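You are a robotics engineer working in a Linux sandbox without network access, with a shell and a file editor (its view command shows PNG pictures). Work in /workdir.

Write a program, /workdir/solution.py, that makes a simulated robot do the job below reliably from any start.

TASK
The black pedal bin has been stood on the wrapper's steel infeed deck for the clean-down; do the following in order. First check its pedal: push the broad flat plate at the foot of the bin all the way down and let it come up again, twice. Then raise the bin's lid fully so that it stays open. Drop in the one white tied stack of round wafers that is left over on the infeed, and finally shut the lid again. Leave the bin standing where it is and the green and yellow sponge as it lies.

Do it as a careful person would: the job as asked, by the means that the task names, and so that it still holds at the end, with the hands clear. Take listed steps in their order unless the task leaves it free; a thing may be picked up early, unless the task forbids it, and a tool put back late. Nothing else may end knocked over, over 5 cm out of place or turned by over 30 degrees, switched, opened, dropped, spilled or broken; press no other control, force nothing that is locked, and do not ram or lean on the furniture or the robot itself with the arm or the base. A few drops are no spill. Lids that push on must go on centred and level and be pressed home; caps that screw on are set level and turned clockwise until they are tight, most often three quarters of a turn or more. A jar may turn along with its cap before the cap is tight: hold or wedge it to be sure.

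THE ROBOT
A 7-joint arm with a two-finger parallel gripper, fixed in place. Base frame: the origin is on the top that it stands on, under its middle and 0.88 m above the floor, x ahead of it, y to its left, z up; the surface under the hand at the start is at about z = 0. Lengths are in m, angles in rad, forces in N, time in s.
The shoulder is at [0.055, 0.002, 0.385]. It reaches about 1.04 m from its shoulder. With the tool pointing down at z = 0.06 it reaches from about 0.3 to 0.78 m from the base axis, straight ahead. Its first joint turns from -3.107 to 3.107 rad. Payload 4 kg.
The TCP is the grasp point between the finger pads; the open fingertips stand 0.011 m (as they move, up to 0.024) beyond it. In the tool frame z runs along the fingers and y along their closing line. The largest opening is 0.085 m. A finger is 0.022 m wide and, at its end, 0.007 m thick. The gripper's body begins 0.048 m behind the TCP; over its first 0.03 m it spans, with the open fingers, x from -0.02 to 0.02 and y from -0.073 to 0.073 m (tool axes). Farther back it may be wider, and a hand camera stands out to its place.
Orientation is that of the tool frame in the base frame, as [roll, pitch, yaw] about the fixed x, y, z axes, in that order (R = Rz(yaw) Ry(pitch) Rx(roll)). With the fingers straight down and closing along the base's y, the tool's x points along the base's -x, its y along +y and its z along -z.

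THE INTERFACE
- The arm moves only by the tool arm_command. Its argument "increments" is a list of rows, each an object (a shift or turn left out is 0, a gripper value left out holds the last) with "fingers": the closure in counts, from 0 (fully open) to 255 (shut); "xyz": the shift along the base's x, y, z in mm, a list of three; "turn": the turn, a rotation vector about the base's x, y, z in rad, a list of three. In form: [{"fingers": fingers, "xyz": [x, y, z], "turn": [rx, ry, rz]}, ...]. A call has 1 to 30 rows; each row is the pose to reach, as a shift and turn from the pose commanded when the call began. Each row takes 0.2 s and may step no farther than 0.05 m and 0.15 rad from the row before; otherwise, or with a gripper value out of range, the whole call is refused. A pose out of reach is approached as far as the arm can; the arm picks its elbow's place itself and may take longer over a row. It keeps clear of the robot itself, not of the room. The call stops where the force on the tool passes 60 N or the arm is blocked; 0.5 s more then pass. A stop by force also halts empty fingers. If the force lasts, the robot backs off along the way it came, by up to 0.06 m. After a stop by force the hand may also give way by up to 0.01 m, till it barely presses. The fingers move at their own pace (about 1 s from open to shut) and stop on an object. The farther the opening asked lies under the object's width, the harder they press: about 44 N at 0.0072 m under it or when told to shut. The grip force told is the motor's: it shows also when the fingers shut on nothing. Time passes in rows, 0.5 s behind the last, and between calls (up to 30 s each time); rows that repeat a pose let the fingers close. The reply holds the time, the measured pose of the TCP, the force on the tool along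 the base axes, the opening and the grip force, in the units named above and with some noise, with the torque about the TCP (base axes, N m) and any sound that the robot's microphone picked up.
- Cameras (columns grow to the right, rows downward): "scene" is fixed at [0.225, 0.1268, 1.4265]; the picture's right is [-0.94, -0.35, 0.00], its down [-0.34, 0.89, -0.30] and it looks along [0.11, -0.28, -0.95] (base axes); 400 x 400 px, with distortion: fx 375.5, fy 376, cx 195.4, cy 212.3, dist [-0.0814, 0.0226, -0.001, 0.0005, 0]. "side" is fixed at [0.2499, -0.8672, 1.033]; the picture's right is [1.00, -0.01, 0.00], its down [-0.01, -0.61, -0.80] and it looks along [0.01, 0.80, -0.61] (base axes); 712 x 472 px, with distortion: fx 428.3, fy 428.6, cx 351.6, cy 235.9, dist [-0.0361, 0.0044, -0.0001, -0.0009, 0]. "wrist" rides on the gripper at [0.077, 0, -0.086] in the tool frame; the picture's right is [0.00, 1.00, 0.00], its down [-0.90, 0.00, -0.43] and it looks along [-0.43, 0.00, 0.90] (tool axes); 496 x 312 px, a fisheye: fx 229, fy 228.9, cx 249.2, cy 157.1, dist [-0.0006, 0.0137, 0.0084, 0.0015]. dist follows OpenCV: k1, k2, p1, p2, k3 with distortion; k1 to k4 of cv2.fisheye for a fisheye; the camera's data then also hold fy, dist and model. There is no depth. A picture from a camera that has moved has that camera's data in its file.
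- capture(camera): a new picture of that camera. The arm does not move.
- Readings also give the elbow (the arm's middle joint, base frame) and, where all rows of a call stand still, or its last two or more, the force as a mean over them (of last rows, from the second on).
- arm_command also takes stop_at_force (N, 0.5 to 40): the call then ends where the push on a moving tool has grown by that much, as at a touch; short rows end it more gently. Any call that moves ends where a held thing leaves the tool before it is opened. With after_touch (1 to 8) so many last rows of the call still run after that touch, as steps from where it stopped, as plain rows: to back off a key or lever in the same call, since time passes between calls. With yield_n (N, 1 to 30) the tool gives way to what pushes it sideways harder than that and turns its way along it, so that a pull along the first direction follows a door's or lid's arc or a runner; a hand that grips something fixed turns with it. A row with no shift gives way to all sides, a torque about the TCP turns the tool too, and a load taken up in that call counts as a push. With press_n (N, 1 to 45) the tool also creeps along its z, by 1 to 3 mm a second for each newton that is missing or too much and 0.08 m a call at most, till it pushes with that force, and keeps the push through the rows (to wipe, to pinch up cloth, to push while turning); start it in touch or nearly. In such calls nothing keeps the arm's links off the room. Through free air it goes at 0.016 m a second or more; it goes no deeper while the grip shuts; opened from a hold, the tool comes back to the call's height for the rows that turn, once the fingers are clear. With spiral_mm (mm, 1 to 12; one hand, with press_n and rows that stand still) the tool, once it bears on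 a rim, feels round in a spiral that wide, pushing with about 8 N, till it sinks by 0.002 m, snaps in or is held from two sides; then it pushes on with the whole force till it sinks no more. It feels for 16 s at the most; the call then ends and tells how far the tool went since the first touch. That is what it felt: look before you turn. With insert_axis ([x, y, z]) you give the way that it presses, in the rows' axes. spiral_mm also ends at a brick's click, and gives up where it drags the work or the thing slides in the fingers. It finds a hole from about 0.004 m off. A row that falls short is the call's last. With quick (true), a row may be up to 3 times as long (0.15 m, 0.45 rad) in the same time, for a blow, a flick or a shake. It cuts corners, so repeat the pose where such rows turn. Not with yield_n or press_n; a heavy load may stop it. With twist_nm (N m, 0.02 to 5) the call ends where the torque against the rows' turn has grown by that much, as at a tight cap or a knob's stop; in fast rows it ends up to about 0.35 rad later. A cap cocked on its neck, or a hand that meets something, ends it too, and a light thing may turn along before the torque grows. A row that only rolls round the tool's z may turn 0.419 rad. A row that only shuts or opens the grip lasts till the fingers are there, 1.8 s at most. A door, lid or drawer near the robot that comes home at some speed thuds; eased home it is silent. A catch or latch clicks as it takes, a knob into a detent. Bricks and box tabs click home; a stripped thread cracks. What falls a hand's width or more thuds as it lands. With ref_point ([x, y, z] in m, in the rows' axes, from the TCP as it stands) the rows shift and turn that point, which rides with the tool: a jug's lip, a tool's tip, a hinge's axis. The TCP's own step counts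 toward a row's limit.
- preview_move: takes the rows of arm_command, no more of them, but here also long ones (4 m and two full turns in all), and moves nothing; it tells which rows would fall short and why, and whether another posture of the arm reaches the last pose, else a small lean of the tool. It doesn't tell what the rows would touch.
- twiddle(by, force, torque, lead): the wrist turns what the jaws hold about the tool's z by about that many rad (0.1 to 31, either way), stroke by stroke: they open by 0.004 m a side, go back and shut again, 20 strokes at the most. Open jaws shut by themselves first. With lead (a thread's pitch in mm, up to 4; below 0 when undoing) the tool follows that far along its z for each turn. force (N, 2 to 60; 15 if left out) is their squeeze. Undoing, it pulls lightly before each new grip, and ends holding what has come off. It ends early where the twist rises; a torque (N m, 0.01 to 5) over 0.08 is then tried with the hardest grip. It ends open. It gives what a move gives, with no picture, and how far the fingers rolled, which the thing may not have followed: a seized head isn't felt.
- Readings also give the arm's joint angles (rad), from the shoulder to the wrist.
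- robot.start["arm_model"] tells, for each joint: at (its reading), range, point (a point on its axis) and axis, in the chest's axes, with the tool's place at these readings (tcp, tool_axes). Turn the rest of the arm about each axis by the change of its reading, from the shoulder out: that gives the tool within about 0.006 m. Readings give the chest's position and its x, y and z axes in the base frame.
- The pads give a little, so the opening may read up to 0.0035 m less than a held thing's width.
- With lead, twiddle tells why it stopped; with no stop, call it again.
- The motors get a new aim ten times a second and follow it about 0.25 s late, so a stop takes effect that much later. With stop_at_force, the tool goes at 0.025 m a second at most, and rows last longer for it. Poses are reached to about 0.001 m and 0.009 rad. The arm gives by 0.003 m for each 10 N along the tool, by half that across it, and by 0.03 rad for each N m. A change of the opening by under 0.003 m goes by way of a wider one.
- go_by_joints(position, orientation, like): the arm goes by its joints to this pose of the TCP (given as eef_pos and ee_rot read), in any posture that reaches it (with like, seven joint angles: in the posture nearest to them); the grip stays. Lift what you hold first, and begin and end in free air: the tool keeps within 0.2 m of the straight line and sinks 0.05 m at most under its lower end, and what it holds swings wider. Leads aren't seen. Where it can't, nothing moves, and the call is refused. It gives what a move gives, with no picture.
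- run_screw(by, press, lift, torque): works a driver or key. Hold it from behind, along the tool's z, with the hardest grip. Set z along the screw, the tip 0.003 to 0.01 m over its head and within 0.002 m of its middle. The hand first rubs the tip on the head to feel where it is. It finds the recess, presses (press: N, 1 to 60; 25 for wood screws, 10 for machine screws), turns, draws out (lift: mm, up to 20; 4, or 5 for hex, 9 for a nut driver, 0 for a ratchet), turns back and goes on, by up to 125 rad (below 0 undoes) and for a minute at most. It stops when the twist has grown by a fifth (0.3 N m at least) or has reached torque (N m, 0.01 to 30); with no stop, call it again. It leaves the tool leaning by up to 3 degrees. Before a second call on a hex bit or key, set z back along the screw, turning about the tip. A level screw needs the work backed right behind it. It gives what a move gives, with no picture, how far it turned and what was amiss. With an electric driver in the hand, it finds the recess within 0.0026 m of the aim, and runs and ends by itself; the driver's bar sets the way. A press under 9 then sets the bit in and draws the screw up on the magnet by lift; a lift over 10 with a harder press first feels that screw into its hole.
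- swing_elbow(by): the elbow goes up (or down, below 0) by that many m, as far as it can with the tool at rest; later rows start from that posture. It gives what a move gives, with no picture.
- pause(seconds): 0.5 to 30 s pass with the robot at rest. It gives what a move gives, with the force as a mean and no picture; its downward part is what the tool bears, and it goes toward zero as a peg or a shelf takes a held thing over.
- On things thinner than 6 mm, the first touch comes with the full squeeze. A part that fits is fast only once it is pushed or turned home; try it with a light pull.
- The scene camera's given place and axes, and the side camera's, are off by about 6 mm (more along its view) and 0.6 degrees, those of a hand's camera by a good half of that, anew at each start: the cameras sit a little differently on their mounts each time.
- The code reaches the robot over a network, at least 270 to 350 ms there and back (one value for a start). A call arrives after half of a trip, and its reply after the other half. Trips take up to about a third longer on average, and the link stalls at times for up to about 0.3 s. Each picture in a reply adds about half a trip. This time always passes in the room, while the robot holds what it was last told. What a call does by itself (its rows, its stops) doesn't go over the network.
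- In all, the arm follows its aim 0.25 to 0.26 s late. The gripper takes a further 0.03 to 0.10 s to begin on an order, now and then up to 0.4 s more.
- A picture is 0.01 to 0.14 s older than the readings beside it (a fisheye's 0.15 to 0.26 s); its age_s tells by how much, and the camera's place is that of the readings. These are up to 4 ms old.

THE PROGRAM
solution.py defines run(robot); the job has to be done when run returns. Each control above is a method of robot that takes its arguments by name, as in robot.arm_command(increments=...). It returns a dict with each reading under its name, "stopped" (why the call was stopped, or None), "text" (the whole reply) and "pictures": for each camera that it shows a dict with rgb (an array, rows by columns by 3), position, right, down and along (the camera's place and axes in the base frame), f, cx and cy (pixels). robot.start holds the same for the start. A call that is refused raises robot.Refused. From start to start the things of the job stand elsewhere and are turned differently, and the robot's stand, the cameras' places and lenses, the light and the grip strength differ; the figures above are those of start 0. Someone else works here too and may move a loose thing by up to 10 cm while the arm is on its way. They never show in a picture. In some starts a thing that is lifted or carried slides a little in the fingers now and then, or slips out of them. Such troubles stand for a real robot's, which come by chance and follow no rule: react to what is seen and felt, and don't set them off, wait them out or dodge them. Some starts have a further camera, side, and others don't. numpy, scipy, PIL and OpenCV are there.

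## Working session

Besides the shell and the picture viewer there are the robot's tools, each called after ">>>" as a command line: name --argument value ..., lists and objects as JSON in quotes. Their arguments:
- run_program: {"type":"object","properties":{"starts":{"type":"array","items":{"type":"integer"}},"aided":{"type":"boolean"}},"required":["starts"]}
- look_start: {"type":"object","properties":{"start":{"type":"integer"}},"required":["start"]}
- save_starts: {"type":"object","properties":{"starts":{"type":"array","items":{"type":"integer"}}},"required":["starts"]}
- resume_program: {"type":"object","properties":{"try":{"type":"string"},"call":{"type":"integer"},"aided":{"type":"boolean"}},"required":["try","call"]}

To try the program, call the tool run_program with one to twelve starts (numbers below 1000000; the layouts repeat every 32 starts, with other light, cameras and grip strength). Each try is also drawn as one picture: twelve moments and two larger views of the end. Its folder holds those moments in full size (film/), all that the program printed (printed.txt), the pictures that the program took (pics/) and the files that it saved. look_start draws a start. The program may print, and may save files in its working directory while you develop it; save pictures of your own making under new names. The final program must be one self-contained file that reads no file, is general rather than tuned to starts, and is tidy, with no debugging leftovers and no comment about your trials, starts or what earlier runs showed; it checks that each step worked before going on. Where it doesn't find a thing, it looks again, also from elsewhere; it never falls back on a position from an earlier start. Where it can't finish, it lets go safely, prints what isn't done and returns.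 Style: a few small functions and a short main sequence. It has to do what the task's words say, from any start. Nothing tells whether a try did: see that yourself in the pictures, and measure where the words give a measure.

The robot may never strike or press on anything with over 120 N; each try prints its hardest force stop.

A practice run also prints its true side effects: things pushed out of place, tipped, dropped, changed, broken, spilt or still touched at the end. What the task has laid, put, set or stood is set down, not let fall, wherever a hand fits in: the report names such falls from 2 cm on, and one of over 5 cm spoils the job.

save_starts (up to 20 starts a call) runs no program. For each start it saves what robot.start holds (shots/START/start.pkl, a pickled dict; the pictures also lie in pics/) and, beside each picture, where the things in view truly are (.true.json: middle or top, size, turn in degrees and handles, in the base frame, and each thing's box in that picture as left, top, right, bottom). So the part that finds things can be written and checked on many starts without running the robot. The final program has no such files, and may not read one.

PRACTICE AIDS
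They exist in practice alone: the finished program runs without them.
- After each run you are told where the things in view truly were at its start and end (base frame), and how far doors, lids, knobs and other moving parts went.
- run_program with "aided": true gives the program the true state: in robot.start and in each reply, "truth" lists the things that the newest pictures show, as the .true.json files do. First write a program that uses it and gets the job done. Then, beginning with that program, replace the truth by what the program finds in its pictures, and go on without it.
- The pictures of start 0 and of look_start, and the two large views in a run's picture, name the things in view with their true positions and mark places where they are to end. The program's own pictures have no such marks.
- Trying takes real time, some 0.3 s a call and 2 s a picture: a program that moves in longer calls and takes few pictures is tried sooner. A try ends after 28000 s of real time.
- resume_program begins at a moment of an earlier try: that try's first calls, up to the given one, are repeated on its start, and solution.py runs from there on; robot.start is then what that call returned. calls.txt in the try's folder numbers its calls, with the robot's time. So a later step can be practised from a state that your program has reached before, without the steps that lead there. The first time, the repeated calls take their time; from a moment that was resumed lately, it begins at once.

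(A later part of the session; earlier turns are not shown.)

View /workdir/pics/c.png

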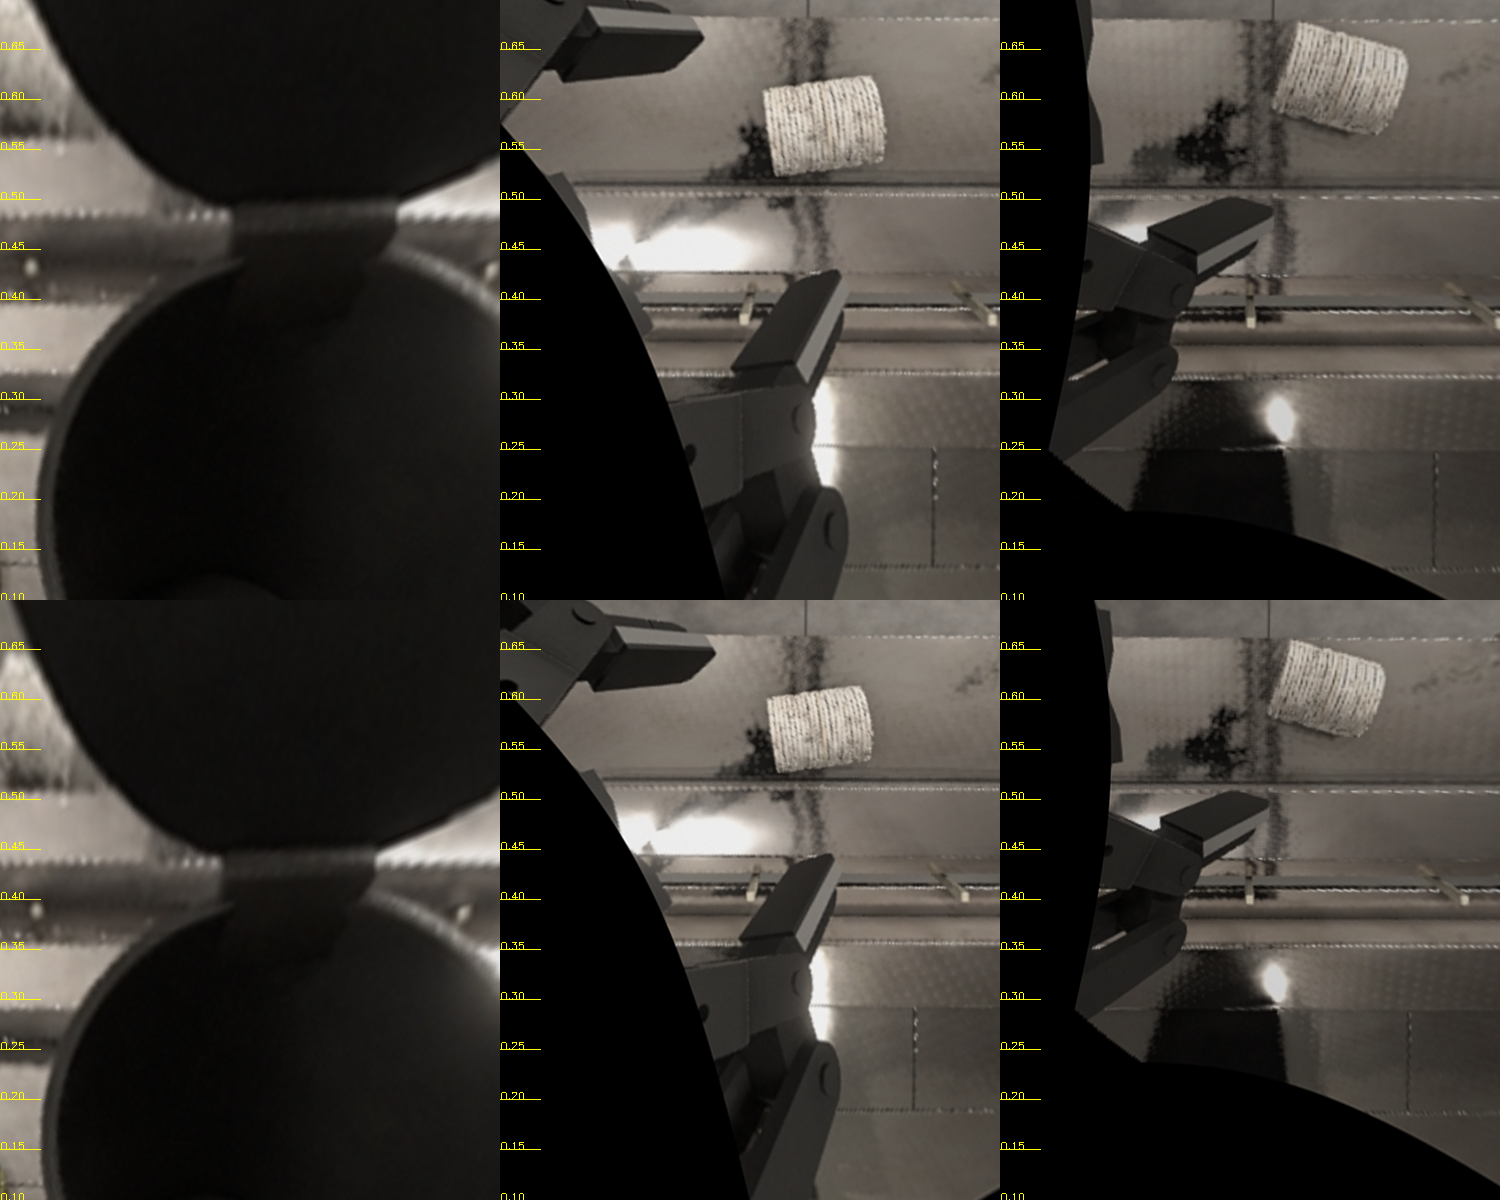

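```bash
cd /workdir && for s in 0 1 2 5 6 7 8 9 10 11 12 14; do echo "# $s"; sed -n '/== pedal/,/== bin3/p' runs/008_start$s/log.txt | grep "stopped\|click\|thud" | sed 's/q \[[^]]*\]//; s/the force on the tool changed by as much as was aske//; s/gap [0-9. ]*//' | cut -c1-150;  sed -n '/== raise/,/== lid1/p;/== shut/,/== bin4/p' runs/008_start$s/log.txt | grep "stopped\|click\|thud\|short" | sed 's/q \[[^]]*\]//; s/the force on the tool changed by as much as was aske//; s/gap [0-9. ]*/LID /' | cut -c1-150; done; cat runs/008_start1/calls.txt | sed -n 14,30p | cut -c1-200
```

```text
# 0
arm_co t 41.4 p [0.1755, -0.3107, 0.0407] F [-0.5, -0.2, 2.6] stopped in row 20: the force on the tool changed by as much as was ask click 
arm_co t 48.6 p [0.1759, -0.3116, 0.079] F [-0.2, -0.2, 0.2] thud 
arm_co t 53.1 p [0.1751, -0.3112, 0.0409] F [-1.1, 0.6, 3.2] stopped in row 18: the force on the tool changed by as much as was ask click 
arm_co t 60.7 p [0.1754, -0.3117, 0.0801] F [-1.2, 0.0, 0.0] thud 
arm_co t 101.2 p [0.4713, -0.1418, 0.627] F [-1.1, 0.5, -0.3] LID stopped in row 13: the force on the tool changed by as much as was ask  
arm_co t 201.3 p [0.1951, -0.2991, 0.3639] F [-0.2, 0.1, -0.8] LID thud 
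# 1
arm_co t 29.5 p [0.6036, -0.0237, 0.0408] F [-1.7, 0.7, 2.9] stopped in row 20: the force on the tool changed by as much as was ask click 
arm_co t 36.7 p [0.6035, -0.0233, 0.0789] F [-0.4, 0.4, 0.6] thud 
arm_co t 41.2 p [0.6031, -0.023, 0.0408] F [-1.0, -0.6, 2.5] stopped in row 18: the force on the tool changed by as much as was ask click 
arm_co t 87.8 p [0.5891, 0.3109, 0.6275] F [-0.7, -0.5, 0.6] LID stopped in row 13: the force on the tool changed by as much as was ask  
# 2
arm_co t 42.5 p [0.3944, 0.1573, 0.0404] F [-0.8, 0.1, 2.8] stopped in row 19: the force on the tool changed by as much as was ask click 
arm_co t 50.5 p [0.3943, 0.1586, 0.079] F [-0.9, -0.4, -0.5] thud 
arm_co t 54.9 p [0.394, 0.1589, 0.0403] F [-0.5, 0.0, 3.5] stopped in row 18: the force on the tool changed by as much as was ask click 
arm_co t 62.8 p [0.3959, 0.1589, 0.0789] F [0.6, -0.7, -0.3] thud 
arm_co t 102.8 p [0.6599, -0.0492, 0.6241] F [0.0, 0.6, -0.2] LID stopped in row 13: the force on the tool changed by as much as was ask  
# 5
arm_co t 50.0 p [0.2559, 0.4181, 0.0406] F [0.3, -0.1, 3.5] stopped in row 19: the force on the tool changed by as much as was ask click 
arm_co t 56.8 p [0.2583, 0.418, 0.0789] F [0.3, -0.6, -1.1] thud 
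arm_co t 61.2 p [0.257, 0.4186, 0.0406] F [-1.1, -1.6, 2.2] stopped in row 18: the force on the tool changed by as much as was ask click 
arm_co t 68.7 p [0.2579, 0.4185, 0.0785] F [-0.9, 0.7, 0.2] thud 
arm_co t 109.8 p [0.6028, 0.4524, 0.6162] F [-0.8, -0.5, 0.2] LID stopped in row 13: the force on the tool changed by as much as was ask  
# 6
arm_co t 39.7 p [0.4458, -0.1419, 0.0408] F [-0.6, 0.1, 2.4] stopped in row 19: the force on the tool changed by as much as was ask click 
arm_co t 46.5 p [0.4456, -0.1421, 0.0796] F [0.4, -0.5, 0.5] thud 
arm_co t 50.9 p [0.4461, -0.1414, 0.0408] F [-0.3, 0.1, 2.3] stopped in row 18: the force on the tool changed by as much as was ask click 
arm_co t 58.5 p [0.4469, -0.1418, 0.0788] F [0.9, 0.0, 0.1] thud 
arm_co t 98.5 p [0.6354, 0.1423, 0.6227] F [-0.7, -0.3, 0.6] LID stopped in row 13: the force on the tool changed by as much as was ask  
# 7
arm_co t 31.5 p [0.75, -0.0654, 0.0388] F [-1.1, 0.7, 2.8] stopped in row 20: the force on the tool changed by as much as was ask click 
arm_co t 39.4 p [0.7494, -0.0636, 0.0764] F [0.2, -0.7, -0.3] thud 
arm_co t 44.1 p [0.7511, -0.0646, 0.0393] F [1.0, 0.0, 2.7] stopped in row 18: the force on the tool changed by as much as was ask click 
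arm_co t 51.8 p [0.7502, -0.0655, 0.0778] F [-0.7, 0.6, 0.4] thud 
arm_co t 88.4 p [0.648, 0.2496, 0.6265] F [-0.7, -0.9, 0.1] LID stopped in row 13: the force on the tool changed by as much as was ask  
arm_co t 176.8 p [0.7314, -0.0571, 0.3585] F [0.5, 0.3, 0.0] LID thud 
# 8
arm_co t 33.3 p [0.6485, -0.0992, 0.0405] F [-0.9, -1.0, 1.7] stopped in row 20: the force on the tool changed by as much as was ask click 
arm_co t 40.0 p [0.6499, -0.0986, 0.0793] F [1.0, -0.3, -1.2] thud 
arm_co t 44.4 p [0.6495, -0.0991, 0.0408] F [-1.6, 0.1, 3.5] stopped in row 18: the force on the tool changed by as much as was ask click 
arm_co t 51.7 p [0.6491, -0.0996, 0.079] F [-0.6, 0.5, -0.1] thud 
arm_co t 90.3 p [0.7498, 0.221, 0.623] F [0.5, -2.6, 0.4] LID stopped in row 13: the force on the tool changed by as much as was ask  
# 9
arm_co t 42.0 p [0.4106, -0.1144, 0.0404] F [0.2, 0.7, 3.2] stopped in row 19: the force on the tool changed by as much as was ask click 
arm_co t 49.1 p [0.4112, -0.115, 0.0793] F [-0.7, -0.1, 0.1] thud 
arm_co t 53.4 p [0.4107, -0.1147, 0.0405] F [0.4, 1.3, 2.9] stopped in row 17: the force on the tool changed by as much as was ask click 
arm_co t 60.8 p [0.4112, -0.1152, 0.0785] F [-0.6, -0.5, 0.1] thud 
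arm_co t 100.5 p [0.4688, -0.4452, 0.6224] F [-0.1, 1.0, -0.5] LID stopped in row 13: the force on the tool changed by as much as was ask  
# 10
arm_co t 31.2 p [0.6572, -0.1685, 0.0406] F [-1.4, 1.2, 2.5] stopped in row 20: the force on the tool changed by as much as was ask click 
arm_co t 37.9 p [0.657, -0.1672, 0.0762] F [0.5, -0.3, -0.3] thud 
arm_co t 42.4 p [0.657, -0.1671, 0.0409] F [-0.9, 0.2, 1.9] stopped in row 18: the force on the tool changed by as much as was ask click 
arm_co t 49.8 p [0.6569, -0.1675, 0.0779] F [-0.3, -0.6, 1.2] thud 
arm_co t 87.2 p [0.6225, 0.1658, 0.6269] F [-0.6, -0.8, -0.1] LID stopped in row 13: the force on the tool changed by as much as was ask  
# 11
arm_co t 49.1 p [0.4306, -0.0876, 0.0406] F [-0.4, 0.5, 4.3] stopped in row 19: the force on the tool changed by as much as was ask click 
arm_co t 56.4 p [0.4295, -0.0878, 0.08] F [0.6, 0.0, 0.4] thud 
arm_co t 60.8 p [0.4312, -0.0872, 0.0407] F [-0.8, -1.0, 3.6] stopped in row 18: the force on the tool changed by as much as was ask click 
arm_co t 68.5 p [0.4301, -0.0874, 0.0794] F [-0.2, -0.4, -0.1] thud 
arm_co t 109.6 p [0.638, 0.1405, 0.6251] F [-0.1, -0.6, -0.3] LID stopped in row 3:   
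# 12
arm_co t 31.6 p [0.7642, -0.1068, 0.0395] F [0.8, 0.4, 2.3] stopped in row 20: the force on the tool changed by as much as was ask click 
arm_co t 38.6 p [0.763, -0.107, 0.0775] F [-0.1, 0.8, 0.8] thud 
arm_co t 43.4 p [0.765, -0.1069, 0.0394] F [0.8, -0.2, 2.7] stopped in row 19: the force on the tool changed by as much as was ask click 
arm_co t 50.8 p [0.7637, -0.1075, 0.0767] F [0.0, -0.2, -0.1] thud 
arm_co t 89.2 p [0.6538, 0.2051, 0.6271] F [-0.3, 0.0, 0.2] LID stopped in row 13: the force on the tool changed by as much as was ask  
arm_co t 176.5 p [0.7448, -0.0993, 0.3581] F [-0.4, -0.3, 0.1] LID thud 
# 14
arm_co t 27.6 p [0.5575, -0.1659, 0.0408] F [-0.9, 1.2, 0.8] stopped in row 20: the force on the tool changed by as much as was ask click 
arm_co t 34.4 p [0.5571, -0.1669, 0.0783] F [0.1, -1.0, 1.6] thud 
arm_co t 38.9 p [0.557, -0.1668, 0.0408] F [-1.4, -0.6, 2.5] stopped in row 18: the force on the tool changed by as much as was ask click 
arm_co t 46.2 p [0.5572, -0.1665, 0.0781] F [-0.6, -0.4, -0.4] thud 
arm_co t 87.4 p [0.4246, -0.4753, 0.6281] F [-0.4, 2.0, -1.1] LID stopped in row 13: the force on the tool changed by as much as was ask  
14 24.6 s arm_command
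15 29.5 s arm_command
16 31.8 s arm_command
17 36.7 s arm_command
18 41.2 s arm_command
19 41.7 s capture
20 44.2 s arm_command
21 48.8 s arm_command
22 50.3 s arm_command
23 52.5 s arm_command
24 54.6 s go_by_joints
25 56.0 s go_by_joints
26 58.1 s go_by_joints
27 59.5 s pause
28 59.8 s capture
29 62.8 s arm_command
30 66.3 s go_by_joints
```

```bash
cd /workdir && sed -n '/== raise/,/== lid1/p' runs/008_start11/log.txt | cut -c1-220; for s in 0 1 7 12 8; do sed -n '/== shut/,/== bin4/p' runs/008_start$s/log.txt | grep -v go_by | sed 's/q \[[^]]*\]//' | cut -c1-120 | sed -n '3p;6,9p'; done
```

```text
== raise
  choose (0.25, 0.027, [-1.09, 0.85, -0.0, 1.87, -1.04, 1.79, 1.21], [0.25, 0.44, -0.71, 0.81, 0.96, 1.62, -1.27])
[ 15. -40.] [  0. -18.]
arm_co t 86.9 p [0.4304, -0.0424, 0.5015] F [-0.3, 0.4, 0.7] gap 0.0462 0.1 q [-0.06, -0.22, 0.0, 1.87, 0.08, 0.98, -1.08]    
go_by_ t 90.1 p [0.4703, -0.2897, 0.3584] F [0.1, 0.0, 0.1] gap 0.0462 0.1 q [-0.3, 0.4, 0.45, 1.55, -0.2, 1.07, -0.53] dq 0.01   
go_by_ t 93.7 p [0.3582, -0.3923, 0.3151] F [0.2, 0.0, 0.0] gap 0.0462 0.1 q [-1.01, 0.53, 0.29, 1.58, -0.65, 1.2, 0.35] dq 0.03   
go_by_ t 97.3 p [0.421, -0.1232, 0.3731] F [-0.1, 0.2, -0.1] gap 0.0462 0.1 q [-1.1, 0.86, -0.02, 1.87, -1.04, 1.78, 1.21] dq 0.02   
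arm_co t 98.4 p [0.4203, -0.1245, 0.3623] F [0.4, 0.1, -0.2] gap 0.0462 0.1 q [-1.1, 0.91, -0.03, 1.87, -1.03, 1.78, 1.25]    
arm_co t 101.3 p [0.4462, -0.0808, 0.363] F [-1.0, 0.2, -0.5] gap 0.0462 0.1 q [-1.03, 0.89, -0.07, 1.95, -1.11, 1.7, 1.29]    
arm_co t 108.1 p [0.6353, 0.1395, 0.6277] F [-0.5, 0.4, 2.2] gap 0.0462 0.0 q [0.08, 0.35, -0.65, 1.02, 0.77, 1.38, -1.32]    
arm_co t 109.6 p [0.638, 0.1405, 0.6251] F [-0.1, -0.6, -0.3] gap 0.0462 0.1 q [0.1, 0.36, -0.64, 1.02, 0.79, 1.38, -1.32]  stopped in row 3: the force on the tool changed by as much as was aske  
  truth scene {'pedal': -0.0, 'pedal bin lid': 90.7, 'long tied wafer stack': [0.398, 0.596, 0.037], 'pedal bin': [0.55, 0.034, 0.173]}
arm_co t 112.2 p [0.613, 0.1578, 0.6608] F [0.2, -0.5, 0.4] gap 0.0462 0.0 q [0.21, 0.36, -0.62, 0.9, 0.83, 1.53, -1.28]    
arm_co t 113.9 p [0.6131, 0.1578, 0.6605] F [-0.9, 0.1, -0.7] gap 0.0849 0.1 q [0.21, 0.36, -0.62, 0.9, 0.83, 1.53, -1.28]    
== lid1
[-10. -40.] [18.  0.]
arm_co t 190.8 p [0.4538, -0.1537, 0.6271] F [0.0, -0.2, -0.4] gap 0.0465 0.2     
arm_co t 197.4 p [0.2007, -0.2962, 0.4063] F [0.2, -0.7, -0.7] gap 0.0465 0.3     
arm_co t 201.3 p [0.1951, -0.2991, 0.3639] F [-0.2, 0.1, -0.8] gap 0.0465 0.0    thud 
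arm_co t 203.2 p [0.1493, -0.3125, 0.3784] F [-0.1, -0.2, 0.0] gap 0.0465 0.0     
[-35. -40.] [0. 0.]
arm_co t 221.7 p [0.5884, 0.2895, 0.6305] F [0.6, 0.0, 0.0] gap 0.0342 0.0     
arm_co t 228.4 p [0.5888, -0.0052, 0.3993] F [0.3, -0.7, -1.3] gap 0.035 0.5     
arm_co t 232.3 p [0.5882, -0.009, 0.3579] F [0.3, 0.0, -0.1] gap 0.0345 0.0     
arm_co t 234.4 p [0.5586, -0.0508, 0.3559] F [0.7, -0.1, -0.2] gap 0.0345 0.1     
[-55. -40.] [0. 0.]
arm_co t 165.5 p [0.6527, 0.2308, 0.6296] F [-0.1, -0.7, 0.2] gap 0.0341 0.0     
arm_co t 173.0 p [0.7307, -0.0526, 0.3992] F [0.9, 0.2, -1.5] gap 0.0347 0.7     
arm_co t 176.8 p [0.7314, -0.0571, 0.3585] F [0.5, 0.3, 0.0] gap 0.0339 0.1    thud 
arm_co t 179.1 p [0.6993, -0.0964, 0.3563] F [0.2, 0.4, 0.7] gap 0.0339 0.1     
[-55. -40.] [0. 0.]
arm_co t 166.1 p [0.6601, 0.1855, 0.6287] F [0.1, 0.1, 0.1] gap 0.0335 0.0     
arm_co t 172.7 p [0.7413, -0.0955, 0.3998] F [0.0, 0.1, -0.6] gap 0.034 0.4     
arm_co t 176.5 p [0.7448, -0.0993, 0.3581] F [-0.4, -0.3, 0.1] gap 0.0338 0.0    thud 
arm_co t 178.5 p [0.7123, -0.139, 0.3562] F [-0.5, -0.2, 0.6] gap 0.0338 0.1     
[-10. -60.] [0. 0.]
arm_co t 165.7 p [0.743, 0.2008, 0.627] F [0.6, -0.1, -0.1] gap 0.0342 0.1     
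arm_co t 172.4 p [0.6523, -0.079, 0.4] F [-0.4, -0.6, -0.3] gap 0.0342 0.6     
arm_co t 176.2 p [0.6504, -0.0841, 0.3577] F [0.1, 1.2, 0.2] gap 0.0342 0.1     
arm_co t 178.0 p [0.6248, -0.1269, 0.3555] F [0.3, 0.5, -0.2] gap 0.0342 0.1     
```

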